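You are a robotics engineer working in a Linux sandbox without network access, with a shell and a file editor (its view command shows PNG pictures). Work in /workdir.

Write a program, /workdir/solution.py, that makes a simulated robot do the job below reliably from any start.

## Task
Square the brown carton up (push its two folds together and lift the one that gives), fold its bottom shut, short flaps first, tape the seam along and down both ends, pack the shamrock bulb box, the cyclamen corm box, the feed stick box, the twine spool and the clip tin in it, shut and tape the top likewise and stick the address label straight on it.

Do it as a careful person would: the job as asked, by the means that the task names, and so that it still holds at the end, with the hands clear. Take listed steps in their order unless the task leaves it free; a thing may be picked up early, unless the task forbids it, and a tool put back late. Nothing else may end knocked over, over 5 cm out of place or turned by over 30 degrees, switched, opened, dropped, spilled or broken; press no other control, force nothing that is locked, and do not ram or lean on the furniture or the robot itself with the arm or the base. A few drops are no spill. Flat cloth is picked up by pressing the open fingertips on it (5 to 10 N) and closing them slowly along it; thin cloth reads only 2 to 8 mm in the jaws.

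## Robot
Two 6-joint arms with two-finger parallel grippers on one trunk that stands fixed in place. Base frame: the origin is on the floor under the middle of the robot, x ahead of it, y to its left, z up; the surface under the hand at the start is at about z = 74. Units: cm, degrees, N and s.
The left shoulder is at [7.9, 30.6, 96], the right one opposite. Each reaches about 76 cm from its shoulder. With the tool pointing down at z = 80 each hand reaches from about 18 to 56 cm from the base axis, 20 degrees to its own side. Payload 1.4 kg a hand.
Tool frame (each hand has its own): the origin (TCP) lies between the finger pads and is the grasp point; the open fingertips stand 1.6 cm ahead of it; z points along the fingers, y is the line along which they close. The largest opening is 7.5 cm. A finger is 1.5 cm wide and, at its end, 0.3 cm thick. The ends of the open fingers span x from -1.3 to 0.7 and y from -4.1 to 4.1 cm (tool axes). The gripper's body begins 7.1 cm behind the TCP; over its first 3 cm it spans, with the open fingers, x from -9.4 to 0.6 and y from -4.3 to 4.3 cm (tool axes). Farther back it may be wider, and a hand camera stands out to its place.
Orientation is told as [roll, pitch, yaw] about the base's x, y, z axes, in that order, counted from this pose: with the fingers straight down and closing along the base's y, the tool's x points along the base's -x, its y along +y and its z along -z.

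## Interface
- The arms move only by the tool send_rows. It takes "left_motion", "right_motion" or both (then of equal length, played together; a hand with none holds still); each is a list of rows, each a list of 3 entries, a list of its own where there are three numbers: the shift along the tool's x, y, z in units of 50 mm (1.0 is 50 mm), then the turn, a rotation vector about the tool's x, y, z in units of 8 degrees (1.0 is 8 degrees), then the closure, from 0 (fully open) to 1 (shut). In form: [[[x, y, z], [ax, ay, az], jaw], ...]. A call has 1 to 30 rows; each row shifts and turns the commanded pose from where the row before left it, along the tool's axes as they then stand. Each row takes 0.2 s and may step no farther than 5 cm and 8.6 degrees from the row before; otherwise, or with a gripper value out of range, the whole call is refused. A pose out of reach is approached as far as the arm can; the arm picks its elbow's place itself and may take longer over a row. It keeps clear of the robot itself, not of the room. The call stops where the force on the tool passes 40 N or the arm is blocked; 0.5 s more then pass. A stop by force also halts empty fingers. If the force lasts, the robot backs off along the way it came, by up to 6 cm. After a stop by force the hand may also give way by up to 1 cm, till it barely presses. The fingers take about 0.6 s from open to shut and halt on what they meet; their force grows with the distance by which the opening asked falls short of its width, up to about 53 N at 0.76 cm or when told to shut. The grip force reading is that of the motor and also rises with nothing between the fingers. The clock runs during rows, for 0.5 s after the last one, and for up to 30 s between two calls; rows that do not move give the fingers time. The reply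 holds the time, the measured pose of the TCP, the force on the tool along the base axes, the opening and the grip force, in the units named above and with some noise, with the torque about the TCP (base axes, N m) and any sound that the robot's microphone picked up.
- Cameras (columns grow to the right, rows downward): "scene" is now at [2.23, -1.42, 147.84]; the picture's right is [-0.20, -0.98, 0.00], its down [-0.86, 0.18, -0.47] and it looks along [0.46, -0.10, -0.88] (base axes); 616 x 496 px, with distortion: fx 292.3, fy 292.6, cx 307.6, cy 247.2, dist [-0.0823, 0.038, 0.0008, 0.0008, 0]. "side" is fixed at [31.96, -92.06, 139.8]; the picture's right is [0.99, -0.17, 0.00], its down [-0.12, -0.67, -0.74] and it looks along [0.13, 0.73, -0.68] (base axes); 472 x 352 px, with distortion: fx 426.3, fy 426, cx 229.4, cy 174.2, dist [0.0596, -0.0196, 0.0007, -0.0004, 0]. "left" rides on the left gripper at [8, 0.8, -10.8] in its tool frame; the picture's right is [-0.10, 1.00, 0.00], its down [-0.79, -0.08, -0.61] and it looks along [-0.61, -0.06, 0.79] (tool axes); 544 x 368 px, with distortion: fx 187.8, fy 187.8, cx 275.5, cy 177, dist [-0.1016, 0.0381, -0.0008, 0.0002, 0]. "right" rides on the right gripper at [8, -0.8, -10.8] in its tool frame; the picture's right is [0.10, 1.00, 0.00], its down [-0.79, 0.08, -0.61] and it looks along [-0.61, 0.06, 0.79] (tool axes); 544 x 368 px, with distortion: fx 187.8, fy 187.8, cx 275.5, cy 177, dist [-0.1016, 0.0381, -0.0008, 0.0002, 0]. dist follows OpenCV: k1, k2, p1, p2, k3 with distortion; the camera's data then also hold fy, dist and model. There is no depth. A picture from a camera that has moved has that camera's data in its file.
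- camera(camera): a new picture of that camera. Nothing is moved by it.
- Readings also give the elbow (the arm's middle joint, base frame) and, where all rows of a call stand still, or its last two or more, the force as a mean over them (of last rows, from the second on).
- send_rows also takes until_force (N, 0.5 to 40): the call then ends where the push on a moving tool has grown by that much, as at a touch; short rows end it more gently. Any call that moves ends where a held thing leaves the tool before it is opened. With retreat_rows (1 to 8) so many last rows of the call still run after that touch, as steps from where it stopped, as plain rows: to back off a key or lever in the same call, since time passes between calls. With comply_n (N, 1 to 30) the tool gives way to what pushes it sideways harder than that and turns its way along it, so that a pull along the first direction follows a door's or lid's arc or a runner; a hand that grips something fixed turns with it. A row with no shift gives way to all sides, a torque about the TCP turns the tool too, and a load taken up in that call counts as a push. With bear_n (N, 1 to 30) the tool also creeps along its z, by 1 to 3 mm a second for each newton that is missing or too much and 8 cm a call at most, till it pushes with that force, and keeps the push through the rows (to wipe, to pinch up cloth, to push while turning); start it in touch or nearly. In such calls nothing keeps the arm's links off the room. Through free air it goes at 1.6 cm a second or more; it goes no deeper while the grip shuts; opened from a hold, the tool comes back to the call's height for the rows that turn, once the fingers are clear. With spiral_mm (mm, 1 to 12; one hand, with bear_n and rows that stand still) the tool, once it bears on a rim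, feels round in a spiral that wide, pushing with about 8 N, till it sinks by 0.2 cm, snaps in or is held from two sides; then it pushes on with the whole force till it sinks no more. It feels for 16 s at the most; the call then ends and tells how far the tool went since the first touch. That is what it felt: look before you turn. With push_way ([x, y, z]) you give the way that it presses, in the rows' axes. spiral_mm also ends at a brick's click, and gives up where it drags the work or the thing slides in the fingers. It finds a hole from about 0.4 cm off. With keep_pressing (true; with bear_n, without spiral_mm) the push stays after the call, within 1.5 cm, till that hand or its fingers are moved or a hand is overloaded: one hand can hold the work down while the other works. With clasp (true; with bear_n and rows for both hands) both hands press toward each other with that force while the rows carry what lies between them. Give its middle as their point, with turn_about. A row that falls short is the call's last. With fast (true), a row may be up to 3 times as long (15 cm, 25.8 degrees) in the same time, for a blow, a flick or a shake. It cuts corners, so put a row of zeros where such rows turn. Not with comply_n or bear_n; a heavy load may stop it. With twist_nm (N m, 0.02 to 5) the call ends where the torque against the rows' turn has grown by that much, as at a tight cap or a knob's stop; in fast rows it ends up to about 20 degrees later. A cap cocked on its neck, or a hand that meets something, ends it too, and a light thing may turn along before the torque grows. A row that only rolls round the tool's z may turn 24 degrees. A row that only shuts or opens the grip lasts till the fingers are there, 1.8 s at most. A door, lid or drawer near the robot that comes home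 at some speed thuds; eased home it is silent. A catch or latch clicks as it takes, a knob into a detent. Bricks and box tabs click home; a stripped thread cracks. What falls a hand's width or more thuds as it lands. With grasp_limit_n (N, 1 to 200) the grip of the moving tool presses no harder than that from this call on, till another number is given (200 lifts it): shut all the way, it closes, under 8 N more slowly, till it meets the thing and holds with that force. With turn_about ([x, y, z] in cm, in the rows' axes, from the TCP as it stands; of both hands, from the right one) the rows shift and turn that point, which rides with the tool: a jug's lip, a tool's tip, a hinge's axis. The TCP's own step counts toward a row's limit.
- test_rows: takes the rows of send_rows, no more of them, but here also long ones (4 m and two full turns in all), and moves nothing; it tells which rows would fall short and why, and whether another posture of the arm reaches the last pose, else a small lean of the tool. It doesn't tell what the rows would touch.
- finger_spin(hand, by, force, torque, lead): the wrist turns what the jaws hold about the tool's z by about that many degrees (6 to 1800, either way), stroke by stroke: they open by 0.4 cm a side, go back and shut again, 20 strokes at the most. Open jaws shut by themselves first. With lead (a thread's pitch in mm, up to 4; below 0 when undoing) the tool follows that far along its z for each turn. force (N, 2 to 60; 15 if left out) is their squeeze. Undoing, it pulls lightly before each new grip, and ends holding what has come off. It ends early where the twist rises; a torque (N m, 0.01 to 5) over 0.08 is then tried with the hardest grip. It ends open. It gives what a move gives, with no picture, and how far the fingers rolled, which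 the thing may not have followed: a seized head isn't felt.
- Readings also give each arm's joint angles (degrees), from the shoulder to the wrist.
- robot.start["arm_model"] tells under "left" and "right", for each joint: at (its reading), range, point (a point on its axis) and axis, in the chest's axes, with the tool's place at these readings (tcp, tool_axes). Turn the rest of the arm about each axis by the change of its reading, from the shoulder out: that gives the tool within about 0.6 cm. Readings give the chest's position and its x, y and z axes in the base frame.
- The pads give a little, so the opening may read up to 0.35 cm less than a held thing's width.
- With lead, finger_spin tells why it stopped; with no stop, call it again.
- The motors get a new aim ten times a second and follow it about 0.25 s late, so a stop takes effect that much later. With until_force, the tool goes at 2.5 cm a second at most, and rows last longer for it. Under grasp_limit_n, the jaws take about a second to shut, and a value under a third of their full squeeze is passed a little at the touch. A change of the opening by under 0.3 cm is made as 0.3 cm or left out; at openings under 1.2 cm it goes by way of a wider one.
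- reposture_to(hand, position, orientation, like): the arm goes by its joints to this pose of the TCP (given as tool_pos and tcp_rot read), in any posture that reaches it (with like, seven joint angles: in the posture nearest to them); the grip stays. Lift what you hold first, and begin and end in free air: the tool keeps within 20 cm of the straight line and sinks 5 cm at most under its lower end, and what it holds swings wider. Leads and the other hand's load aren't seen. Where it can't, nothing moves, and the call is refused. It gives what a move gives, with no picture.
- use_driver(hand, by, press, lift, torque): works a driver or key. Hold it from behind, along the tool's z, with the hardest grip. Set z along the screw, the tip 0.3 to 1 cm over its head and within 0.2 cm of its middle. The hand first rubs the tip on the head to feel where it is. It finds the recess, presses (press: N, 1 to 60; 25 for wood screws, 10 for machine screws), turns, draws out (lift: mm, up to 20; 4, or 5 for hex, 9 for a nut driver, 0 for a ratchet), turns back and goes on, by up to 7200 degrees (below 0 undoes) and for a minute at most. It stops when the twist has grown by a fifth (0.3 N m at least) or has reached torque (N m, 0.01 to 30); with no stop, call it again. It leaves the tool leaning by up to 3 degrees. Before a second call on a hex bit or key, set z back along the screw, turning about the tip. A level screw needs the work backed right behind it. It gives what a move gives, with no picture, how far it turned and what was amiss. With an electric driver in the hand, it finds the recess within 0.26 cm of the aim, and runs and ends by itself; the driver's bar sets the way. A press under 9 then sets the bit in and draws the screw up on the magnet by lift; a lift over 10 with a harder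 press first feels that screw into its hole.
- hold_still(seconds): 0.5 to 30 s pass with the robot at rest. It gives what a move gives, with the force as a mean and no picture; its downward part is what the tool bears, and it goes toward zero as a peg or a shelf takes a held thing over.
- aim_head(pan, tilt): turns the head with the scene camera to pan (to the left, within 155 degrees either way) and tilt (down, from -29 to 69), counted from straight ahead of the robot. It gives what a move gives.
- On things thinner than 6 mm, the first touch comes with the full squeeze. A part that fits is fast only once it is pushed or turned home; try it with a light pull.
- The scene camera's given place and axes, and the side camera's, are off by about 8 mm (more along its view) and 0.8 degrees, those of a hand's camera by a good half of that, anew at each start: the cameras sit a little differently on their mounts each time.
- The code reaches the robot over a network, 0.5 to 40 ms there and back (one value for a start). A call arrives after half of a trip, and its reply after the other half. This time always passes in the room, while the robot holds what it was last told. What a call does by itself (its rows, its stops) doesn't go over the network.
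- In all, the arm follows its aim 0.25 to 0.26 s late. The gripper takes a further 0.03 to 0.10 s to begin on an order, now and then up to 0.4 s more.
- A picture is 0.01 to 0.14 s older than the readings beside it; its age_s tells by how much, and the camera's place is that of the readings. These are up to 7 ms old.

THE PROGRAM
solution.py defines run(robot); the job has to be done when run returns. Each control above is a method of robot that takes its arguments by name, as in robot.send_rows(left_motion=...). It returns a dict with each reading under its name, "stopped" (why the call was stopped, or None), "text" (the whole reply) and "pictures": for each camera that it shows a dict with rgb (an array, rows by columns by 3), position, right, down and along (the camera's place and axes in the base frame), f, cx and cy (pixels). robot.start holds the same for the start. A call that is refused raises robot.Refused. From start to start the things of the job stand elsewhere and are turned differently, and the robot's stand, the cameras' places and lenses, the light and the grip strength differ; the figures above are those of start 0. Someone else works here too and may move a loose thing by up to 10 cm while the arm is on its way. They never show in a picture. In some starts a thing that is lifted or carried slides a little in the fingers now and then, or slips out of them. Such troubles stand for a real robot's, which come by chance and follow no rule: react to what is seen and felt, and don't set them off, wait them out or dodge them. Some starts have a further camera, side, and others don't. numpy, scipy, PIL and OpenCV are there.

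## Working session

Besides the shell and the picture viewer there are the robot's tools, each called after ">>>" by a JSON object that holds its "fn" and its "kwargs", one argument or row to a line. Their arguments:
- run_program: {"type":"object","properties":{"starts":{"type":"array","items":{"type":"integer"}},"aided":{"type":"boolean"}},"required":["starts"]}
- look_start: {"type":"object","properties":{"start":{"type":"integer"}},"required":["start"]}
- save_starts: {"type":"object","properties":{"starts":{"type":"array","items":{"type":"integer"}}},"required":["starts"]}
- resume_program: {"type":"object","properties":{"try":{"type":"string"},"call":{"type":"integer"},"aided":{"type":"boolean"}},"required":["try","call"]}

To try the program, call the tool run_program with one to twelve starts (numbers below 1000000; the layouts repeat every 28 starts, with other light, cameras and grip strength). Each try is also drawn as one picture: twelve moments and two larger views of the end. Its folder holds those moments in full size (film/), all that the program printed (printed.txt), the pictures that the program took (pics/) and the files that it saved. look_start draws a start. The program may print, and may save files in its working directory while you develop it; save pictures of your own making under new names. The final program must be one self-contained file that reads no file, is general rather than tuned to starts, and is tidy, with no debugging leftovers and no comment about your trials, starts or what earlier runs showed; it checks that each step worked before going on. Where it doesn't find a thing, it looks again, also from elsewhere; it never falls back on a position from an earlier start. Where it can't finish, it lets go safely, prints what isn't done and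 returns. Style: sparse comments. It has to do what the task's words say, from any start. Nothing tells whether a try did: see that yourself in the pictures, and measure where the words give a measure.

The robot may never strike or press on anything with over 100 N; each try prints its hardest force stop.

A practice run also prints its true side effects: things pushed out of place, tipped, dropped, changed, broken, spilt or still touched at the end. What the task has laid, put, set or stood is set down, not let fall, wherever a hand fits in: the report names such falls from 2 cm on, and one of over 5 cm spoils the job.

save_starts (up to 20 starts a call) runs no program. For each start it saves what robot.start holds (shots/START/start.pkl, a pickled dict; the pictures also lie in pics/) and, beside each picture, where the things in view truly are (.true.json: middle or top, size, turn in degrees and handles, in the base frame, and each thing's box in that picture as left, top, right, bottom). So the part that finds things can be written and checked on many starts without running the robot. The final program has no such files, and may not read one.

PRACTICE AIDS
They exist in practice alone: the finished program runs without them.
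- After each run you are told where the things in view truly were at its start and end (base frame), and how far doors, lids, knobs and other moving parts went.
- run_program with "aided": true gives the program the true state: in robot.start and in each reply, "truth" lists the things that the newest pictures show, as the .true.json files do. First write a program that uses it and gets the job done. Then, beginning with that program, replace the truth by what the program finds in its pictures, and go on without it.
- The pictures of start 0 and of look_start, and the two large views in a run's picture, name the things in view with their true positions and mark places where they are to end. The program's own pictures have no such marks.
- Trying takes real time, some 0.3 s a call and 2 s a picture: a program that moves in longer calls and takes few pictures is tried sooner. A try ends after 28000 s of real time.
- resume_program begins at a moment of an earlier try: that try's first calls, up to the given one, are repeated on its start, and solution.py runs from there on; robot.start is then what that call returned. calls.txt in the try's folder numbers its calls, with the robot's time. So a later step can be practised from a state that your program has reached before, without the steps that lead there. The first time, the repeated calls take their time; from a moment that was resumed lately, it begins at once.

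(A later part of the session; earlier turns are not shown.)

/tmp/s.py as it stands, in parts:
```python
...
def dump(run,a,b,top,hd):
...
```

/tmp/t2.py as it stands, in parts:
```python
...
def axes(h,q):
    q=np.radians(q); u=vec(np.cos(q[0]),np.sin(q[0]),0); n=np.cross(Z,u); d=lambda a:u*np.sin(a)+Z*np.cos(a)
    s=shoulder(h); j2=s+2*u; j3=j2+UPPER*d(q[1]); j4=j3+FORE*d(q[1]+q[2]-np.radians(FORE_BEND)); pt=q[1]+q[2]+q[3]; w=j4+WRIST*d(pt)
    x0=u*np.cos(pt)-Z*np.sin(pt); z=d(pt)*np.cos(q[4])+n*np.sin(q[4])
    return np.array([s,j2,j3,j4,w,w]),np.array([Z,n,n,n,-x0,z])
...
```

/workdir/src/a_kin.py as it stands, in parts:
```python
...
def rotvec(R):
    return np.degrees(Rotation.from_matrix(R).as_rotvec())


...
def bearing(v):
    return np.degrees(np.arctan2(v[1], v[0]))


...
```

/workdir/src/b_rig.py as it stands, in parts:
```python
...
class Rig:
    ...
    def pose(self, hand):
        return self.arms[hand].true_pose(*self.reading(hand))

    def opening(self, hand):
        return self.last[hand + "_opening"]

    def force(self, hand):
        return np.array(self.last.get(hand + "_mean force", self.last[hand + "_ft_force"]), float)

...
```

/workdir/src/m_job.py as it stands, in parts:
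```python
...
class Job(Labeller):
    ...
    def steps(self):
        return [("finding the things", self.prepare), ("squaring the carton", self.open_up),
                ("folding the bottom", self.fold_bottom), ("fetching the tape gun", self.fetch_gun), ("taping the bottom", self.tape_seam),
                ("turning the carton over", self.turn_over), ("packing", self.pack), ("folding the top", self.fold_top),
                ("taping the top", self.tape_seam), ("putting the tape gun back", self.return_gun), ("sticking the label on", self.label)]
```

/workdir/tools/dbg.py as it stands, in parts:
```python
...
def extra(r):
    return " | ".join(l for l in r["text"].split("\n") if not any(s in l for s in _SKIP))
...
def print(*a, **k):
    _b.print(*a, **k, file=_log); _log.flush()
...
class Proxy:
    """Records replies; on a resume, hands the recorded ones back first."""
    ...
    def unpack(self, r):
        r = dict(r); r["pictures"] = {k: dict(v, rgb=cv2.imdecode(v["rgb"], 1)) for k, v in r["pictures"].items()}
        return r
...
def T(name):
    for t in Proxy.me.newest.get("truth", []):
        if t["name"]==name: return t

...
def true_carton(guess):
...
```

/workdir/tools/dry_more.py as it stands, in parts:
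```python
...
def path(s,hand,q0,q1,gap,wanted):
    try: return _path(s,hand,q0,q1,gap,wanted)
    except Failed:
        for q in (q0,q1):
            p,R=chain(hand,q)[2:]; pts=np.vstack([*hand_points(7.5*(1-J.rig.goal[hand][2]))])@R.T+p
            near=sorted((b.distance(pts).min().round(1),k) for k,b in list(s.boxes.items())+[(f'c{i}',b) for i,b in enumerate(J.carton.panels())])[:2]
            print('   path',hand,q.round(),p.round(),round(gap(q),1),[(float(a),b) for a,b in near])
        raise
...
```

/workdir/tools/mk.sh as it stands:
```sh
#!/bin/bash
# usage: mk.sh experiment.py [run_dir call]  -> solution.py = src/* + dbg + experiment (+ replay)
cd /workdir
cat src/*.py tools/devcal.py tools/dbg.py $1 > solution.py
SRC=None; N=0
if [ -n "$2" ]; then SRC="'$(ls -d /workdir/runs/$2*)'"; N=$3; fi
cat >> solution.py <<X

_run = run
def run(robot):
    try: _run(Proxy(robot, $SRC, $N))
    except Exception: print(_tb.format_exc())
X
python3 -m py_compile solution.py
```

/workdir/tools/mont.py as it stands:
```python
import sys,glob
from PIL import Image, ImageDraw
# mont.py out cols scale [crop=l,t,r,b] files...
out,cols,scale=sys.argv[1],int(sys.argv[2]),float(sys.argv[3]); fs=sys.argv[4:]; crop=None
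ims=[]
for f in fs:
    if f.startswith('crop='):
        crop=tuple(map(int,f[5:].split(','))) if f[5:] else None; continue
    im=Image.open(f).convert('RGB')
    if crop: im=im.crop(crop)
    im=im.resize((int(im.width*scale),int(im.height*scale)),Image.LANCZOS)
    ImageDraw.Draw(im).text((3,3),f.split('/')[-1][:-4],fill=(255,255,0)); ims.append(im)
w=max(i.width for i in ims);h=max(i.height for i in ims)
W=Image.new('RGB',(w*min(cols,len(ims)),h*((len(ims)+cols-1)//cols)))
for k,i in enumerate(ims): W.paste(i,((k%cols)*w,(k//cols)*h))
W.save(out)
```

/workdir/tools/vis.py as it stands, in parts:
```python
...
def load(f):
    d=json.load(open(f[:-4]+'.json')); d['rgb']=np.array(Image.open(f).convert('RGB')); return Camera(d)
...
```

```bash
cd /workdir; cat src/k_pack.py tools/dbg.py tools/devcal.py; cat tools/last.sh tools/sc.sh
```

```text
# Along the seam, across it, the end toward which the fingers lean, and their leans: three for boxes, two for round things.
SLOTS = [(6.5, -3.3, 1, (31, 35, 27)), (6.4, 2.3, 1, (31, 35, 27)), (-6.4, 2.3, -1, (31, 35, 27)), (-6.4, -3.4, -1, (34, 37)), (-0.7, -3.4, -1, (0, 5))]


def jaw_for(opening):
    return float(np.clip(1 - opening / 7.5, 0, 1))


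def slots_for(item, free):
    return [slot for slot in (SLOTS[3:] if item.round else SLOTS[:3]) if slot in free]


class Packer(Taper):
    def fit(self, hand, item):
        """A function that tells how well the hand fits at the item: positive where it reaches and is clear."""
        arm = self.rig.arms[hand]
        gaps = self.room.checker(hand, min(7.5, item.size[1] + 2.2), ("table", "item " + item.name), self.carton.panels(), ())
        overhead = self.room.boxes["feeder label"].distance(item.rim()).min()

        def merit(yaw, lean, bank=0.0):
            p, R = item.grip(yaw, lean, bank)
            spare = min(arm.reach(p + Z * up, R) for up in (0, 5)) - 8
            return spare if spare < 0 else min(spare / 5, 2.5, gaps(arm.joints(p, R))[1].min() - 0.4, 3 * overhead - 1)
        return merit

    def pick(self, hand, item, yaw, lean, bank=0.0):
        """Gives False where the item has gone elsewhere or stays behind."""
        rig, room, name = self.rig, self.room, item.name
        p, R = item.grip(yaw, lean, bank)
        skew = 0 if item.round else abs(wrap(yaw - item.yaw, 180))
        jaw = jaw_for(item.size[1] + 2.2 + skew / 10)
        self.go(hand, p + Z * 7, R, jaw, 2)
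        self.seek(name, partial(self.see_item, name), item.middle, 12, rig.look(hand))
        seen = self.items[name]
        turned = 0 if item.round else wrap(seen.yaw - item.yaw, 180)
        p, R = seen.grip(yaw + turned, lean, bank)
        if np.linalg.norm(rig.goal[hand][0] - p - Z * 7) > 2 or abs(turned) > 12:
            return False
        self.must({hand: [(p + Z * 4.5, R), (p,)]}, step=1.2)
        self.must({hand: [(p, R, 1)]}, grasp_limit_n=SOFT_GRIP)
        if not -0.8 < rig.opening(hand) - item.size[1] < 0.6 + skew / 12 + abs(bank) / 15:
            self.must({hand: [(p, R, jaw), (p + Z * 7,)]}, step=2)
            return False
        room.forget("item " + name)
        room.held[hand] = (seen.box().corners() - p) @ R
        self.must({hand: [(p + Z * 5,)]}, step=1.5)
        return True

    def release(self, hand, item):
        self.must({hand: [(None, None, jaw_for(self.rig.opening(hand) + 1.2))]})
        self.room.held[hand] = np.zeros((0, 3))
        self.note(item)

    def best_packing(self, item, slots):
        """Merit, slot, and the right hand's yaw and lean at the item."""
        merit = self.fit("right", item)
        options = [(merit(yaw, lean) - 0.3 * rank, slot, yaw, lean) for slot in slots for rank, lean in enumerate(slot[3]) for yaw in item.yaws()]
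        return max(options, key=lambda option: option[0])

    def stow(self, item, slot, lean):
        """Lowers the held item along the carton's middle, then shifts it to its place."""
        carton = self.carton
        ex, ey, _ = carton.frame()
        placed = item.at(carton.middle + ex * slot[0] + ey * slot[1], bearing(ex * slot[2]), TABLE + 2 * CARD)
        p, R = placed.grip(placed.yaw, lean)
        foot = R.T @ (placed.middle - p - Z * placed.size[2] / 2)
        p, R, _ = self.room.ease("right", p + R @ foot, R, foot, item.size[1] + 1, (2, 4, 6), wanted=1.0, skip=("table", "item"), extra=carton.panels(), other=())
        middle = p - ey * ((p - carton.middle) @ ey) * 0.8
        middle += ex * (np.clip((p - carton.middle) @ ex, -5, 5) - (p - carton.middle) @ ex)
        tips = [middle + Z * up for up in (21.5, 17, 12, 7)]
        poses = self.room.stroke("right", tips, [R], [carton.panels()] * 4, point=np.zeros(3), opening=item.size[1], wanted=1.5, other=())
        self.go("right", *poses[0], wanted=2)
        self.must({"right": poses[1:] + [(p + Z * 4.5, R)]}, step=1.5)
        self.must({"right": [(p - Z * 0.3,), ()]}, step=0.7)
        self.release("right", placed)
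        self.must({"right": [(p + Z * 4.5,)] + poses[::-1]}, step=2)

    def best_take(self, item):
        """Merit, hand, yaw, lean and bank."""
        best = (-np.inf,)
        twists = [(0, 0)] if item.round else list(product((0, 10, -10, 20, -20), (0, 12, -12)))
        for hand in HANDS:
            merit = self.fit(hand, item)
            for lean, (skew, bank), yaw in product((0, 15, 30, 40, 50), twists, item.yaws()):
                loss = abs(skew) / 16 + abs(bank) / 12 + lean / 100 + 0.3 * (hand == "right")
                if 2.5 - loss > best[0]:
                    best = max(best, (merit(yaw + skew, lean, bank) - loss, hand, yaw + skew, lean, bank))
        return best

    def neighbours(self, item):
        return [box for key, box in self.room.boxes.items() if key not in ("table", "item " + item.name)] + self.carton.panels()

    def relay(self, item, zones, slots):
        """Sets the item outside the zones and, if it can be, where the right hand packs it from."""
        _, hand, yaw, lean, bank = self.best_take(item)
        others = self.neighbours(item)
        spots = [vec(x, y, TABLE + 2) for x in np.arange(self.table[0] + 4, 66, 2.5) for y in np.arange(self.table[1] - 4, -18, -2.5)]
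        spots = [s for s in spots if min(box.distance(s) for box in others + zones) > 4.2]
        best = (-np.inf,)
        for rank, spot in enumerate(sorted(spots, key=lambda s: np.linalg.norm(s - shoulder("right")))):
            for to in range(-180, 180, 20):
                there = item.at(spot, to)
                rim = there.rim()
                gap = min(box.distance(rim).min() for box in others + zones)
                if gap < 2.1 or self.room.boxes["table"].distance(rim * (1, 1, 0) + Z * (TABLE - 4)).max() > -0.5:
                    continue
                merit = min(self.fit(hand, there)(to, lean, bank), 1.5, gap / 2.5) - rank / 60
                if merit + 1 > best[0] and merit > -1:
                    merit += np.clip(self.best_packing(there, slots[:1])[0], 0, 1)
                    best = max(best, (merit, there), key=lambda option: option[0])
            if best[0] > 2.4 - rank / 60:
                break
        if len(best) < 2:
            raise Failed(f"no place was found to set the {item.name}")
        self.rest(HANDS[hand == "left"])
        if self.pick(hand, item, yaw, lean, bank):
            p, R = best[1].grip(best[1].yaw, lean, bank)
            self.go(hand, p + Z * 5, R, wanted=2)
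            self.must({hand: [(p - Z * 0.3,), ()]}, step=0.8)
            self.release(hand, best[1])
            self.must({hand: [(p + Z * 7,)]}, step=2)
        self.rest("right")

    def drag(self, item):
        """Draws an item that cannot be gripped to a better place, under a fingertip. Gives False if there is no way."""
        others = self.neighbours(item)
        now = np.array([box.distance(item.rim()).min() for box in others])
        for far, way in product((5, 8, 12, 16), sorted(range(-180, 180, 20), key=lambda a: -abs(a))):
            there = item.at(item.middle + heading(way) * far, item.yaw)
            swept = np.vstack([item.rim() + heading(way) * s for s in np.arange(1, far + 0.5)])
            if self.room.boxes["table"].distance(swept * (1, 1, 0) + Z * (TABLE - 4)).max() > -1.5:
                continue
            if any(box.distance(swept).min() < min(gap, 1.5) for box, gap in zip(others, now)) or self.best_take(there)[0] < 1:
                continue
            for hand in HANDS:
                tips = [at.middle + Z * item.size[2] / 2 - heading(way) * 0.5 for at in (item, there)]
                out = heading(bearing(item.middle - shoulder(hand)))
                choices = [R for lean in (35, 55) for R in spun(out * sin(lean) - Z * cos(lean), -Z, (0, 90, -90))]
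                start, end = self.room.stroke(hand, tips, choices, [self.carton.panels()] * 2, stiff=(0.6, 0.6, 0.3), wanted=1.5, skip=("item " + item.name,), other=())
                if self.room.cost < 3:
                    self.rest(HANDS[hand == "left"])
                    self.go(hand, start[0] + Z * 4, start[1], 1, 1.5)
                    push = (heading(way) * 2 - Z * 5, TIP)
                    self.must({hand: [start, (*start, 1, (-Z * 5, TIP)), (*start, 1, push), end, (*end, 1, NO_PUSH), (end[0] + Z * 4,)]}, step=0.7)
                    self.note(there)
                    self.rest(hand)
                    self.seek(item.name, partial(self.see_item, item.name), there.middle, far + 3)
                    return True
        return False

    def shift_one(self, names, zones, free):
        """Moves the easiest of these items; where none can be had, one that lies next to them."""
        takes = sorted(((min(self.best_take(self.items[name])[0], 1) - self.items[name].middle[0] / 500, name) for name in names), reverse=True)
        merit, name = takes[0]
        if merit < 0.2:
            if any(self.drag(self.items[name]) for _, name in takes):
                return
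            beside = [i for i in self.items.values() if i.name not in self.packed and np.linalg.norm(i.middle - self.items[name].middle) < 16]
            zones = zones + [Box(self.items[name].middle, np.eye(3), (16, 16, 16))]
            name = max(beside, key=lambda i: self.best_take(i)[0]).name
        item = self.items[name]
        self.relay(item, zones, slots_for(item, free))

    def clear(self, zones):
        for _ in range(12):
            blocking = [name for name, item in self.items.items() if min(zone.distance(item.rim()).min() for zone in zones) < 1.7]
            if not blocking:
                return
            self.shift_one(blocking, zones, SLOTS)
        raise Failed("the work place could not be cleared")

    def pack(self):
        for _ in range(24):
            free = [slot for slot in SLOTS if slot not in self.packed.values()]
            waiting = [name for name in ITEMS if name not in self.packed]
            if not waiting:
                self.room.forget("item")
                return
            options = [(self.best_packing(item, slots_for(item, free)), item) for item in map(self.items.get, waiting)]
            (merit, slot, yaw, lean), item = max(options, key=lambda option: option[0][0])
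            if merit < 0.3:
                self.shift_one(waiting, [], free)
                continue
            self.rest("left")
            if self.pick("right", item, yaw, lean):
                self.stow(item, slot, lean)
                self.packed[item.name] = slot
                self.see_carton(free=HANDS)
        raise Failed("not packed: " + ", ".join(waiting))

# ---- debugging helpers (development only)
import time as _time
np.set_printoptions(precision=2, suppress=True, linewidth=200)
_SKIP = ("_tool_pos","_tcp_rot","_ft_force","_torque","_opening","_gripper_force","_joint angles","_elbow","chest ","head pan","clock","joints allow","mean force","stops so far")
def extra(r):
    return " | ".join(l for l in r["text"].split("\n") if not any(s in l for s in _SKIP))
def show(rig, tag, hands=HANDS):
    r = rig.last
    for h in hands:
        p, R = rig.pose(h)
        print(f"#{Proxy.me.n} {tag} {h[0]} p{p.round(1)} e{(p-rig.goal[h][0]).round(1)} rpy{to_rpy(R).round(0)} er{rotvec(R@rig.goal[h][1].T).round(1)} F{rig.force(h).round(1)} m{margin(h,*rig.reading(h)):.0f} o{rig.opening(h)}")
    e = extra(r)
    if e or r["stopped"]: print("     >>", r["stopped"], e[:400])
def truth(rig, key="carton", full=False):
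    out=[]
    for t in Proxy.me.newest.get("truth", []):
        if key in t["name"]:
            n=t["name"].replace("brown carton","C")
            if full: print("   ", t)
            elif "now" in t: out.append(f"{n.replace(' bottom flap','-B').replace(' top flap','-T')}={t['now']:.0f}")
            else: out.append(f"{n}@{t.get('centre',t.get('top'))} y{t.get('yaw')} t{t.get('tilt')}")
    if out: print("     T:", "; ".join(out))
import builtins as _b
_log = open("log.txt", "w")
def print(*a, **k):
    _b.print(*a, **k, file=_log); _log.flush()
import pickle as _pk, traceback as _tb
class Proxy:
    """Records replies; on a resume, hands the recorded ones back first."""
    def __init__(self, robot, source=None, upto=0):
        self.robot, self.n, self.old, self.upto = robot, 0, [], upto
        self.out = open("rec.pkl", "wb"); self.source=source
        if source:
            with open(source + "/rec.pkl", "rb") as f:
                for _ in range(upto + 1): self.old.append(_pk.load(f))
            self.Refused = robot.Refused if robot else Exception
            self.start = self.unpack(self.old[0][2]); _pk.dump(self.old[0], self.out)
        else:
            self.Refused = robot.Refused
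            self.start = robot.start; _pk.dump(("start", {}, self.pack(robot.start)), self.out)
        Proxy.me = self; self.newest = self.start
    def pack(self, r):
        r = dict(r); r["pictures"] = {k: dict(v, rgb=cv2.imencode(".png", np.ascontiguousarray(v["rgb"]))[1]) for k, v in r.get("pictures", {}).items()}
        return r
    def unpack(self, r):
        r = dict(r); r["pictures"] = {k: dict(v, rgb=cv2.imdecode(v["rgb"], 1)) for k, v in r["pictures"].items()}
        return r
    def __getattr__(self, name):
        def call(**k):
            if self.n < self.upto:
                self.n += 1
                rec = self.old[self.n]
                if rec[0] != name: raise RuntimeError(f"replay differs at {self.n}: {rec[0]} vs {name}")
                for key in k:
                    if key.endswith("motion"):
                        a, b = ([r[0] + r[1] + [r[2]] for r in d.get(key, [])] for d in (k, rec[1]))
                        if np.shape(a) != np.shape(b) or np.abs(np.sum(a, 0) - np.sum(b, 0)).max() > 0.03: print("!! replay rows differ at", self.n)
                _pk.dump(rec, self.out)
                if self.n == self.upto: print("======== live from", self.n)
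                self.newest = self.unpack(rec[2]); return self.newest
            if self.robot is None: raise SystemExit("end of record")
            r = getattr(self.robot, name)(**k)
            self.n += 1
            _pk.dump((name, k, self.pack(r)), self.out); self.out.flush()
            self.newest = r
            return r
        return call

def devcal(rig,start):
    for h in HANDS: rig.arms[h].errors=np.array(DEVCAL[f"{start}{h}"]); rig.sync(h)
def T(name):
    for t in Proxy.me.newest.get("truth", []):
        if t["name"]==name: return t

CAM_AT=vec(8,0,-10.8); CAM_WAY=unit(vec(-.2,0,.98))
def observe(room,hand,eye,target):
    best=None
    for a in range(0,360,10):
        d=unit(target-eye); C=aim(d,turn(d,a)@np.cross(d,Z+vec(.01,0,0))); R=C@aim(CAM_WAY,X).T; p=eye-R@CAM_AT
        m=min(room.rig.arms[hand].reach(p,R),25,room.gap(hand,p,R)*4)
        if best is None or m>best[0]: best=(m,p,R)
    print('observe',best[0]); room.travel(hand,*best[1:])
def room4(rig):
    room=Room(rig)
    room.boxes['table']=Box((65,-15,70),np.eye(3),(70,120,8))
    room.boxes['feeder']=Box((61,14,77.8),np.eye(3),(15,12,7.6))
    room.boxes['poster']=Box((80,-20,90),np.eye(3),(16,50,34))
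    room.boxes['items']=Box((53,27,76),np.eye(3),(38,32,4))
    return room
def report(room,hand,poses,tag=''):
    print(tag,hand,f'cost {room.cost:.1f} margins',[round(room.rig.arms[hand].reach(p,R)) for p,R in poses],'z',poses[0][1][:,2],poses[-1][1][:,2],'x',poses[0][1][:,0],poses[-1][1][:,0])
def poses_of(poses,jaw=None,pushes=None,point=vec(0,0,1.6)):
    return [(p,R,jaw,None if pushes is None else (pushes[i],point)) for i,(p,R) in enumerate(poses)]
def true_carton(guess):
    obs=[];a=guess.shear;fl=guess.flaps.copy();W=('front','right','back','left')
    for t in Proxy.me.newest.get("truth", []):
        w=t['name'].split()
        if t['name']=='brown carton': obs.append((None,0,t['centre']))
        elif 'carton' in w and w[-1]=='wall':
            obs.append((None,W.index(w[2]),t['centre'])); a=180-t['now'] if w[2]=='back' else t['now']
        elif 'carton' in w and w[-1]=='flap':
            e=int(w[3]=='top'); fl[e,W.index(w[2])]=t['now']; obs.append((e,W.index(w[2]),t['pivot']))
    def make(x): return Carton(guess.middle+x[:3],from_rotvec(x[3:6])@guess.axes,a,fl)
    def f(x):
        c=make(x); return np.r_[np.concatenate([(c.wall(i)[0] if e is None else c.flap(e,i)[0])-p for e,i,p in obs]),x*.002]
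    r=least_squares(f,np.zeros(6)); c=make(r.x)
    print(f"     carton {c.middle.round(1)} moved{r.x[:3].round(1)} turned{r.x[3:].round(0)} shear {a:.0f} flaps {fl.round().astype(int).tolist()} ({len(obs)} parts, res {np.abs(r.fun).max():.1f})")
    return c

TABLES={0:(30,-95),4:(30,-75),12:(35,-90)}
def room_true(rig,start):
    room=Room(rig); x,y=TABLES[start]; tr={t['name']:t for t in rig.robot.start['truth']}
    room.boxes['table']=Box((x+35,y+60,70),np.eye(3),(70,120,8))
    room.boxes['poster']=Box((x+50,y+55,90),np.eye(3),(16,60,34))
    for k,t in tr.items():
        if k.endswith(('box','spool','tin')): room.boxes['item '+k]=Box(t['centre'],turn(Z,t['yaw']),t['size'])
    t=tr['address label']; A=turn(Z,t['yaw']); room.boxes['feeder']=Box(vec(*t['centre'][:2],77.8)+A[:,1]*2,A,(12,15,7.6))
    return room

def checkpoint(rig,room,**more):
    _pk.dump(dict(n=Proxy.me.n,goal=rig.goal,cmd=rig.cmd,errors={h:rig.arms[h].errors for h in HANDS},loads={h:rig.arms[h].loads for h in HANDS},head=rig.head_error,held=room.held,
        boxes={k:(b.middle,b.axes,b.half*2) for k,b in room.boxes.items()},more={k:(vars(v) if isinstance(v,Carton) else v) for k,v in more.items()}),open(f'state{Proxy.me.n}.pkl','wb'))
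    print('checkpoint',Proxy.me.n)
def restore(robot):
    """Skips the recorded calls and takes the state saved at that call."""
    px=Proxy.me; d=_pk.load(open(f'{px.source}/state{px.upto}.pkl','rb')); rig=Rig(robot)
    for rec in px.old[1:]:
        _pk.dump(rec,px.out)
        if rec[0]!='camera': rig.last=px.unpack(rec[2])
    px.n=px.upto; px.newest=px.unpack(px.old[-1][2]); print("======== live from",px.n)
    rig.goal,rig.cmd,rig.head_error=d['goal'],d['cmd'],d['head']; room=Room(rig); room.held=d['held']
    for h in HANDS: rig.arms[h].errors,rig.arms[h].loads=d['errors'][h],d['loads'][h]
    room.boxes={k:Box(*v) for k,v in d['boxes'].items()}
    return rig,room,{k:(Carton(**v) if isinstance(v,dict) and 'shear' in v else v) for k,v in d['more'].items()}

def observe_any(room,hand,eyes,target,extra=()):
    best=None
    for eye in eyes:
      for tilt in (vec(-.2,0,.98),vec(.1,0,1),vec(-.2,.4,.9),vec(-.2,-.4,.9)):
        for a in range(0,360,20):
            d=unit(target-eye); C=aim(d,turn(d,a)@np.cross(d,Z+vec(.01,0,0))); R=C@aim(tilt,X).T; p=eye-R@CAM_AT
            m=min(room.rig.arms[hand].reach(p,R),20)
            if m>6: m=min(m,room.gap(hand,p,R,0,extra=extra)*4)
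            if best is None or m>best[0]+.5: best=(m,p,R,eye)
    print('observe',best[0],best[3]); room.travel(hand,*best[1:3],jaw=1,extra=extra)
DEVCAL={'0left': [0.74, -0.14, -0.08, 0.13, -1.18, 4.66, -0.1, -0.38, -0.66, 0.1, -0.16, 0.04, 0.49, 0.04, -0.48], '0right': [-0.24, -0.09, -0.05, 3.21, 1.09, 4.21, 1.4, -0.38, -0.34, -0.04, -0.31, 0.0, 0.4, 0.1, -0.29], '4left': [-1.22, -0.39, 0.07, 1.1, 3.86, -0.97, 0.28, -0.12, -0.31, -0.18, -0.82, -0.04, -0.33, 0.07, -0.45], '4right': [-0.16, -0.09, -0.21, -0.3, 0.35, 1.21, -0.42, -0.2, -0.02, -0.04, -0.39, -0.05, 0.31, 0.21, -0.36], '12left': [-0.15, 0.29, 0.38, 1.8, 0.25, -2.92, 0.84, 0.2, -0.23, 0.31, -0.22, 0.02, -0.13, -0.16, 0.46], '12right': [-0.46, 0.0, -0.1, -2.02, 1.99, -1.82, -0.99, -0.22, 0.06, -0.08, -0.42, 0.06, 0.33, -0.37, -0.92]}
#!/bin/bash
cd /workdir; d=$(ls -d runs/* | tail -1); echo $d; awk '/======== live/{n=NR} {a[NR]=$0} END{for(i=n+1;i<=NR;i++)print a[i]}' $d/log.txt | sed 's/C [a-z]*-[BT]=-\?0\(; \|$\)//g; s/C inside@[^;]*;//; s/C back wall=[0-9]*;\?//'
#!/bin/bash
# sc.sh cols scale crop [cam] [last n]
cd /workdir; R=$(ls -d runs/* | tail -1)/pics; python3 tools/mont.py v/a.png $1 $2 crop=$3 $(ls $R/*${4:-scene}.png | grep -v /000_ | tail -${5:-99})
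```

```bash
cd /workdir; cat > exp/job.py <<'E'

import sys as _sys
_KINDS={c.__name__:c for c in (Box,Carton,Item,Arm)}
def _plain(o):
    if type(o).__name__ in _KINDS: return {'__kind':type(o).__name__,**{k:_plain(v) for k,v in vars(o).items()}}
    if isinstance(o,dict): return {k:_plain(v) for k,v in o.items()}
    if type(o) in (list,tuple): return type(o)(_plain(v) for v in o)
    return o
def _live(o):
    if isinstance(o,dict) and '__kind' in o:
        x=object.__new__(_KINDS[o['__kind']]); x.__dict__.update({k:_live(v) for k,v in o.items() if k!='__kind'}); return x
    if isinstance(o,dict): return {k:_live(v) for k,v in o.items()}
    if type(o) in (list,tuple): return type(o)(_live(v) for v in o)
    return o
def save_job(job,step):
    d=dict(step=step,job={k:v for k,v in vars(job).items() if k not in('rig','room')},rig={k:v for k,v in vars(job.rig).items() if k not in('robot','last')},room={k:v for k,v in vars(job.room).items() if k!='rig'})
    _pk.dump(_plain(d),open(f'state{Proxy.me.n}.pkl','wb'))
def load_job(job):
    import os,shutil,glob
    px=Proxy.me
    have=[int(os.path.basename(f)[5:-4]) for f in glob.glob(px.source+'/state*.pkl')]
    for k in have:
        if k<px.upto: shutil.copy(f'{px.source}/state{k}.pkl','.')
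    have=[k for k in have if k<=px.upto]
    if not have: return 0
    n=max(have); d=_live(_pk.load(open(f'{px.source}/state{n}.pkl','rb')))
    for rec in px.old[1:n+1]:
        _pk.dump(rec,px.out)
        if rec[0]!='camera': job.rig.last=px.unpack(rec[2])
    px.n=n; px.newest=px.unpack(px.old[n][2])
    if n==px.upto: print("======== live from",n)
    vars(job).update(d['job']); vars(job.rig).update(d['rig']); vars(job.room).update(d['room'])
    return d['step']
def _where():
    f=_sys._getframe(2); names=[]
    while f and len(names)<3:
        n=f.f_code.co_name
        if n not in('follow','must','move','travel','<dictcomp>','<listcomp>','<genexpr>','run','roll','_w') and not n.startswith('_'): names.append(n)
        f=f.f_back
    return '<'.join(names[:2])
def _spy(cls,name,after):
    old=getattr(cls,name)
    def _w(self,*a,**k):
        r=old(self,*a,**k); after(self,r,*a,**k); return r
    setattr(cls,name,_w)
def _played(rig,r,tracks,options):
    t=f"#{Proxy.me.n} {rig.last['clock']:.0f}s {_where()}"
    for h in tracks:
        p,R=rig.pose(h)
        t+=f" | {h[0]} p{p.round(1)} e{(p-tracks[h][-1][0]).round(1)} a{np.linalg.norm(rotvec(R@tracks[h][-1][1].T)):.0f} F{rig.force(h).round(0)} o{rig.opening(h)}"
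    print(t)
_spy(Rig,'play',_played)
def _carton(job,r,*a,**k):
    print(f"#{Proxy.me.n} SEE {_where()} carton {r.middle.round(1)} way {bearing(r.axes[:,0]):.1f} shear {r.shear:.0f}")
    if any('carton' in t['name'] for t in Proxy.me.newest.get('truth',[])): true_carton(r)
_spy(Eyes,'see_carton',_carton)
def _tt(name):
    t=T(name); return '' if not t else f" TRUE {t.get('centre',t.get('top'))} y{t.get('yaw')} t{t.get('tilt')}"
def _item(job,r,name,cam,*a):
    i=job.items.get(name); print(f"#{Proxy.me.n} SEE {name} by {cam.name}: "+(f"{i.middle.round(1)} y{i.yaw:.0f}" if r else 'NOT FOUND')+_tt(name))
_spy(Eyes,'see_item',_item)
_spy(Eyes,'see_gun',lambda job,r,cam,*a: print(f"#{Proxy.me.n} SEE gun by {cam.name}: {job.gun.round(1) if r else 'NOT FOUND'}"+_tt('tape gun')))
_spy(Eyes,'see_feeder',lambda job,r,cam,*a: print(f"#{Proxy.me.n} SEE feeder by {cam.name}: {job.feeder.round(1) if r else 'NOT FOUND'}"+_tt('address label')))
_get=Proxy.__getattr__
def _loud(self,name):
    call=_get(self,name)
    def _c(**k):
        r=call(**k)
        if name!='camera':
            e=extra(r)
            if e or r.get('stopped'): print(f"     >> #{self.n}",r.get('stopped') or '',e[:300])
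        return r
    return _c
Proxy.__getattr__=_loud
UPTO=99
def run(robot):
    job=Job(robot); first=load_job(job) if robot.source else 0
    for i,(name,step) in enumerate(job.steps()):
        if i<first: continue
        save_job(job,i)
        if i>=UPTO: break
        print(f"=== STEP {i} {name} at call {Proxy.me.n} clock {job.rig.last['clock']:.0f} cpu {_time.process_time():.0f}")
        step()
    print(f"=== DONE at call {Proxy.me.n} clock {job.rig.last['clock']:.0f}")
E
tools/mk.sh exp/job.py
```

```text
(no output)
```

>>> {"fn": "run_program", "kwargs": {
  "starts": [4],
  "aided": true
}}

```text
start 4: the program ran to its end; ended at 158 s after 66 calls; force stops 1, the hardest at 40 N; side effects: parcel left is still touched; picture: runs/058_start4/film.png
truly, at the start (base frame, cm): brown carton middle [49.5, -6.5, 74.2], turned -90.0 degrees; shamrock bulb box middle [50.2, 33.1, 76.0], turned 86.0 degrees; brown carton inside top [45.0, -6.5, 82.8], turned -90.0 degrees; cyclamen corm box middle [58.4, 27.0, 76.0], turned 121.0 degrees; feed stick box middle [41.2, 25.3, 75.2], turned 130.0 degrees; twine spool middle [69.4, 27.5, 75.9], turned 145.0 degrees; clip tin middle [39.6, 13.8, 75.5], turned -174.0 degrees; address label middle [59.0, 14.0, 81.5], turned -90.0 degrees; brown carton front bottom flap middle [40.1, -6.5, 74.2], turned to 0.0 degrees (shut 90.0, open 0.0); brown carton left bottom flap middle [40.5, -3.0, 74.9], turned to 0.0 degrees (shut 90.0, open 0.0); brown carton back bottom flap middle [40.1, -23.5, 75.2], turned to 0.0 degrees (shut 90.0, open 0.0); brown carton left wall middle [49.5, -3.0, 74.9], turned to 2.0 degrees (shut 90.0, open 0.0); brown carton right bottom flap middle [40.5,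 -27.0, 74.5], turned to -0.0 degrees (shut 90.0, open 0.0); brown carton back wall middle [49.5, -23.5, 75.2], turned to 178.0 degrees (shut 90.0, open 0.0); spider plantlet middle [49.9, 73.3, 79.8], turned 90.0 degrees; brown carton right wall middle [49.5, -27.0, 74.5], turned to 2.0 degrees (shut 90.0, open 0.0)
truly, at the end (base frame, cm): brown carton middle [50.5, -7.1, 74.3], turned -92.0 degrees; shamrock bulb box middle [50.2, 33.1, 76.0], turned 86.0 degrees; brown carton inside top [46.0, -7.0, 82.9], turned -92.0 degrees; cyclamen corm box middle [58.4, 27.0, 76.0], turned 121.0 degrees; feed stick box middle [41.2, 25.3, 75.2], turned 130.0 degrees; twine spool middle [69.4, 27.5, 75.9], turned 145.0 degrees; clip tin middle [33.7, 18.6, 75.5], turned 6.0 degrees; address label middle [59.0, 14.0, 81.5], turned -90.0 degrees; brown carton left bottom flap middle [41.6, -3.3, 75.0], turned to 0.2 degrees (shut 90.0, open 0.0); brown carton left wall middle [50.6, -3.6, 75.0], turned to 2.0 degrees (shut 90.0, open 0.0); brown carton front bottom flap middle [41.1, -6.8, 74.3], turned to 0.1 degrees (shut 90.0, open 0.0); brown carton left top flap middle [59.6, -3.9, 75.0], turned to 0.3 degrees (shut 90.0, open 0.0); brown carton right wall middle [49.8, -27.6, 74.4], turned to 2.0 degrees (shut 90.0, open 0.0); label feeder middle [61.6, 14.0, 77.7], turned -90.0 degrees; brown carton right bottom flap middle [40.8, -27.3, 74.4], turned to 0.1 degrees (shut 90.0, open 0.0); brown carton back wall middle [49.9, -24.1, 75.1], turned to 178.0 degrees (shut 90.0, open 0.0)
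truly, parts that move: brown carton front bottom flap turns from 90 (shut) to 0 (open) degrees: 0 at the start, 0 to 0.1 on the way, 0.1 at the end; brown carton left bottom flap turns from 90 (shut) to 0 (open) degrees: 0 at the start, 0 to 0.2 on the way, 0.2 at the end; brown carton back bottom flap turns from 90 (shut) to 0 (open) degrees: 0 at the start, 0 to 0 on the way, 0 at the end; brown carton left wall turns from 90 (shut) to 0 (open) degrees: 2 at the start, 2 to 2 on the way, 2 at the end; brown carton right bottom flap turns from 90 (shut) to 0 (open) degrees: -0 at the start, -0 to 0.2 on the way, 0.1 at the end; brown carton back wall turns from 90 (shut) to 0 (open) degrees: 178 at the start, 178 to 178 on the way, 178 at the end; brown carton right wall turns from 90 (shut) to 0 (open) degrees: 2 at the start, 2 to 2 on the way, 2 at the end; brown carton left top flap turns from 90 (shut) to 0 (open) degrees: 0 at the start, 0 to 0.3 on the way, 0.3 at the end
```

```bash
cd /workdir; cat runs/058*/log.txt | cut -c1-260
```

```text
=== STEP 0 finding the things at call 0 clock 0 cpu 0
#2 4s go<rest | l p[ 20.   53.9 101.9] e[ 0.  -0.1 -0.1] a0 F[2. 3. 3.] o7.51
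#4 12s go<rest | r p[ 17.1 -57.9 100.9] e[ 0.1  0.1 -0.1] a0 F[ 1. -3.  0.] o7.51
#7 23s go<survey | l p[38.2 -7.9 94.9] e[-0.1  0.1 -0. ] a0 F[-2.  3. -1.] o7.51
#11 31s go<survey | l p[31.5 -1.9 99.1] e[ 0.1 -0.1 -0. ] a1 F[ 2. -1. -1.] o7.51
#14 37s go<survey | l p[33.9  5.6 95.1] e[-0.1 -0.1  0.1] a0 F[-2.  0.  0.] o7.51
#17 44s go<survey | l p[35.5 12.3 95.8] e[ 0.   0.1 -0.1] a1 F[-3. -1. -3.] o7.51
#20 49s go<survey | l p[39.1 10.5 94.7] e[-0.1  0.2  0.2] a0 F[ 1. -0.  1.] o7.51
#23 54s go<survey | l p[42.5 -1.9 99.6] e[0.1 0.1 0.2] a0 F[ 1. -1.  0.] o7.51
#27 66s go<rest | l p[ 19.9  54.1 101.9] e[-0.1  0.1 -0.1] a0 F[1. 1. 0.] o7.51
#28 71s go<survey | r p[ 38.1 -26.9  93.4] e[ 0.1 -0.4  0. ] a1 F[-3.  2. -1.] o7.51
#31 78s go<survey | r p[ 36.4 -21.4 102.6] e[ 0.1  0.  -0.1] a0 F[ 0. -2.  0.] o7.51
#34 83s go<survey | r p[ 39.9 -15.1  95.1] e[-0.1 -0.   0.1] a0 F[-2. -3.  1.] o7.51
#37 88s go<survey | r p[ 27.9 -28.4  95.8] e[0.  0.1 0.1] a1 F[ 0.  2. -1.] o7.51
#40 94s go<survey | r p[ 19.9  -4.5 108.9] e[-0.  -0.  -0.2] a1 F[2. 0. 2.] o7.51
#43 99s go<survey | r p[ 31.  -18.   95.5] e[-0.1  0.   0.1] a0 F[-3.  2. -1.] o7.51
#46 105s go<rest | r p[ 17.2 -58.  101. ] e[ 0.3 -0.  -0. ] a0 F[ 2. -1.  2.] o7.51
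#47 SEE feeder by scene: [58.9 13.8 -1. ] TRUE [59.0, 14.0, 81.5] y-90.0 t0
#47 SEE gun by scene: [ 50.1 -49.5   9.7]
#47 SEE shamrock bulb box by scene: [49.8 33.  76. ] y-93 TRUE [50.2, 33.1, 76.0] y86.0 t0
#47 SEE cyclamen corm box by scene: [58.3 26.9 76. ] y-58 TRUE [58.4, 27.0, 76.0] y121.0 t0
#47 SEE feed stick box by scene: [41.  25.2 75.2] y-49 TRUE [41.2, 25.3, 75.2] y130.0 t0
#47 SEE twine spool by scene: [69.3 27.4 75.9] y0 TRUE [69.4, 27.5, 75.9] y145.0 t0
#47 SEE clip tin by scene: [39.4 13.6 75.5] y0 TRUE [39.6, 13.8, 75.5] y-174.0 t0
=== STEP 1 squaring the carton at call 47 clock 105 cpu 4
#48 110s go<rest | r p[ 24.1 -52.3 103. ] e[ 0.1 -0.3 -0. ] a1 F[ 1. -0.  1.] o7.51
#49 117s go<pick | l p[39.4 13.9 83.3] e[0.  0.2 0.2] a0 F[ 1.  1. -0.] o7.51
#50 SEE clip tin by left: [39.4 13.5 75.5] y0 TRUE [39.6, 13.8, 75.5] y-174.0 t0
#51 119s pick<relay | l p[39.5 13.7 76.4] e[0.1 0.2 0.3] a0 F[-1.  0.  1.] o7.51
#52 121s pick<relay | l p[39.4 13.8 76.2] e[0.  0.3 0.1] a0 F[ 0. -0.  0.] o5.28
#53 122s pick<relay | l p[39.2 13.9 80.7] e[-0.2  0.4 -0.4] a1 F[ 2. -0. -2.] o5.28
#54 129s go<relay | l p[33.4 18.6 81. ] e[-0.1  0.2 -0.1] a1 F[ 3. -2. -2.] o5.28
#55 131s relay<shift_one | l p[33.6 18.4 76.1] e[0.1 0.  0.3] a0 F[0. 1. 3.] o5.28
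#56 132s release<relay | l p[33.6 18.5 76. ] e[0.1 0.1 0.2] a0 F[ 0. -0.  1.] o6.47
#57 133s relay<shift_one | l p[33.2 18.7 82.8] e[-0.2  0.3 -0.3] a0 F[ 1. -1. -2.] o6.47
#58 138s go<square | r p[ 46.2 -38.2  83.7] e[-0.1 -0.   0.1] a0 F[-1. -1.  1.] o0.0
#59 145s go<square | l p[45.5  7.7 83.6] e[-0.2  0.   0.1] a0 F[-5.  1.  1.] o0.0
#60 SEE square<open_up carton [ 49.6 -15.4  74.5] way -90.0 shear 2
     carton [ 49.5 -15.   74.7] moved[-0.1  0.4  0.2] turned[ 0.  0. -0.] shear 2 flaps [[0, 0, 0, 0], [0, 0, 0, 0]] (8 parts, res 0.2)
#61 146s open_tube<square | r p[ 46.2 -38.2  75.6] e[-0.2 -0.   0. ] a1 F[-2.  0.  1.] o0.0 | l p[45.1  8.2 75.3] e[-0.6  0.4 -0.2] a2 F[-3.  2.  9.] o0.0
#62 148s open_tube<square | l p[44.7  6.4 75.4] e[-1.  -0.  -0.1] a2 F[-5.  7.  8.] o0.0 | r p[ 46.2 -36.1  75.6] e[-0.2  0.6  0. ] a2 F[ 1. -2. -0.] o0.0
#63 150s open_tube<square | l p[44.7  5.9 75.5] e[-0.9 -0.5  0.1] a2 F[-0. 16.  8.] o0.0 | r p[ 46.4 -35.6  75.6] e[-0.   1.   0.1] a2 F[  1. -16.  -1.] o0.0
#64 154s open_tube<square | l p[45.1  6.4 75.5] e[-0.5 -0.   0. ] a1 F[-0.  8.  6.] o0.0 | r p[ 46.4 -34.6  84.3] e[-0.  -1.1 -0.7] a2 F[ -5. -10.   1.] o0.0
#65 SEE open_tube<square carton [ 51.1 -15.3  77.1] way -87.8 shear 19
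     carton [ 49.9 -14.1  78.9] moved[-1.2  1.2  1.8] turned[-12.   0.  -3.] shear 2 flaps [[0, 0, 0, 0], [0, 0, 0, 0]] (9 parts, res 0.3)
     >> #66 stopped in row 17 (left hand): the force on the tool passed its limit at 40 N (the readings are from after the stop); the commanded pose is now the measured one stopped in row 17 (left hand): the force on the tool passed its limit at 40 N (the read
#66 158s square<open_up | l p[45.8  5.9 75.6] e[ 0.2  7.  -0.1] a29 F[1. 1. 1.] o0.0 | r p[ 46.  -34.1  90.7] e[-0.4 -6.9 -1.8] a9 F[2. 1. 1.] o0.0
Traceback (most recent call last):
  File "solution.py", line 2007, in run
    try: _run(Proxy(robot, None, 0))
         ~~~~^^^^^^^^^^^^^^^^^^^^^^^
  File "solution.py", line 2002, in run
    step()
    ~~~~^^
  File "solution.py", line 1723, in open_up
    elif self.square():
         ~~~~~~~~~~~^^
  File "solution.py", line 1174, in square
    self.must({"left": left[5:], "right": right[5:9]}, step=0.7)
    ~~~~~~~~~^^^^^^^^^^^^^^^^^^^^^^^^^^^^^^^^^^^^^^^^^^^^^^^^^^^
  File "solution.py", line 1104, in must
    raise Failed(f"a move was cut short: {self.rig.last['stopped'] or 'out of reach'}")
<run_path>.Failed: a move was cut short: stopped in row 17 (left hand): the force on the tool passed its limit at 40 N (the readings are from after the stop); the commanded pose is now the measured one
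```

```bash
cd /workdir; grep -l "open_tube\|SQUARING\|square(" exp/*.py old/*/*.py 2>/dev/null; for d in runs/0[0-5]*; do n=$(grep -c "shear\|left wall" $d/log.txt 2>/dev/null); echo -n "$(basename $d):$n "; done; echo; sed -n 1,60p old/src6/*square*.py 2>/dev/null | head -5; ls old/src6
```

```text
exp/e14.py
exp/e16.py
exp/e22.py
exp/pre1.py
old/src6/g_square.py
003_start0: 004_start0: 005_start0:0 006_start0:0 007_start0:0 008_start0:0 009_start0:0 009_start12:0 009_start4:0 010_start4:9 011_start4:7 012_start4:7 013_start4:12 014_start4:16 015_start4:23 016_start4:17 017_start4:6 018_start4:10 019_start4:0 020_start4:3 021_start4:4 022_start4:7 023_start4:5 024_start4:0 025_start4:1 026_start4:0 027_start4:3 028_start4:6 029_start4:5 030_start4:1 031_start4:10 032_start4:11 033_start4:2 034_start4:8 035_start4:19 036_start4:5 037_start4:3 038_start4:3 039_start4:0 040_start4:5 041_start4:4 042_start4:4 043_start4:6 044_start4:7 045_start4:7 046_start4:7 047_start4:10 048_start4:9 049_start4:6 050_start4:15 051_start4:14 052_start4:1 053_start4:2 054_start4:0 055_start4:7 056_start4:5 057_start1:0 057_start13:0 057_start2:0 057_start20:0 057_start23:0 057_start9:0 058_start4:4 


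def pressed(poses, jaw, forces, point=TIP):
    forces = np.broadcast_to(forces, (len(poses), 3))
    return [(p, R, jaw, (force, point)) for (p, R), force in zip(poses, forces)]
a_kin.py
b_rig.py
c_shape.py
d_plan.py
e_things.py
f_see.py
g_square.py
h_fold.py
i_tape.py
j_pack.py
```

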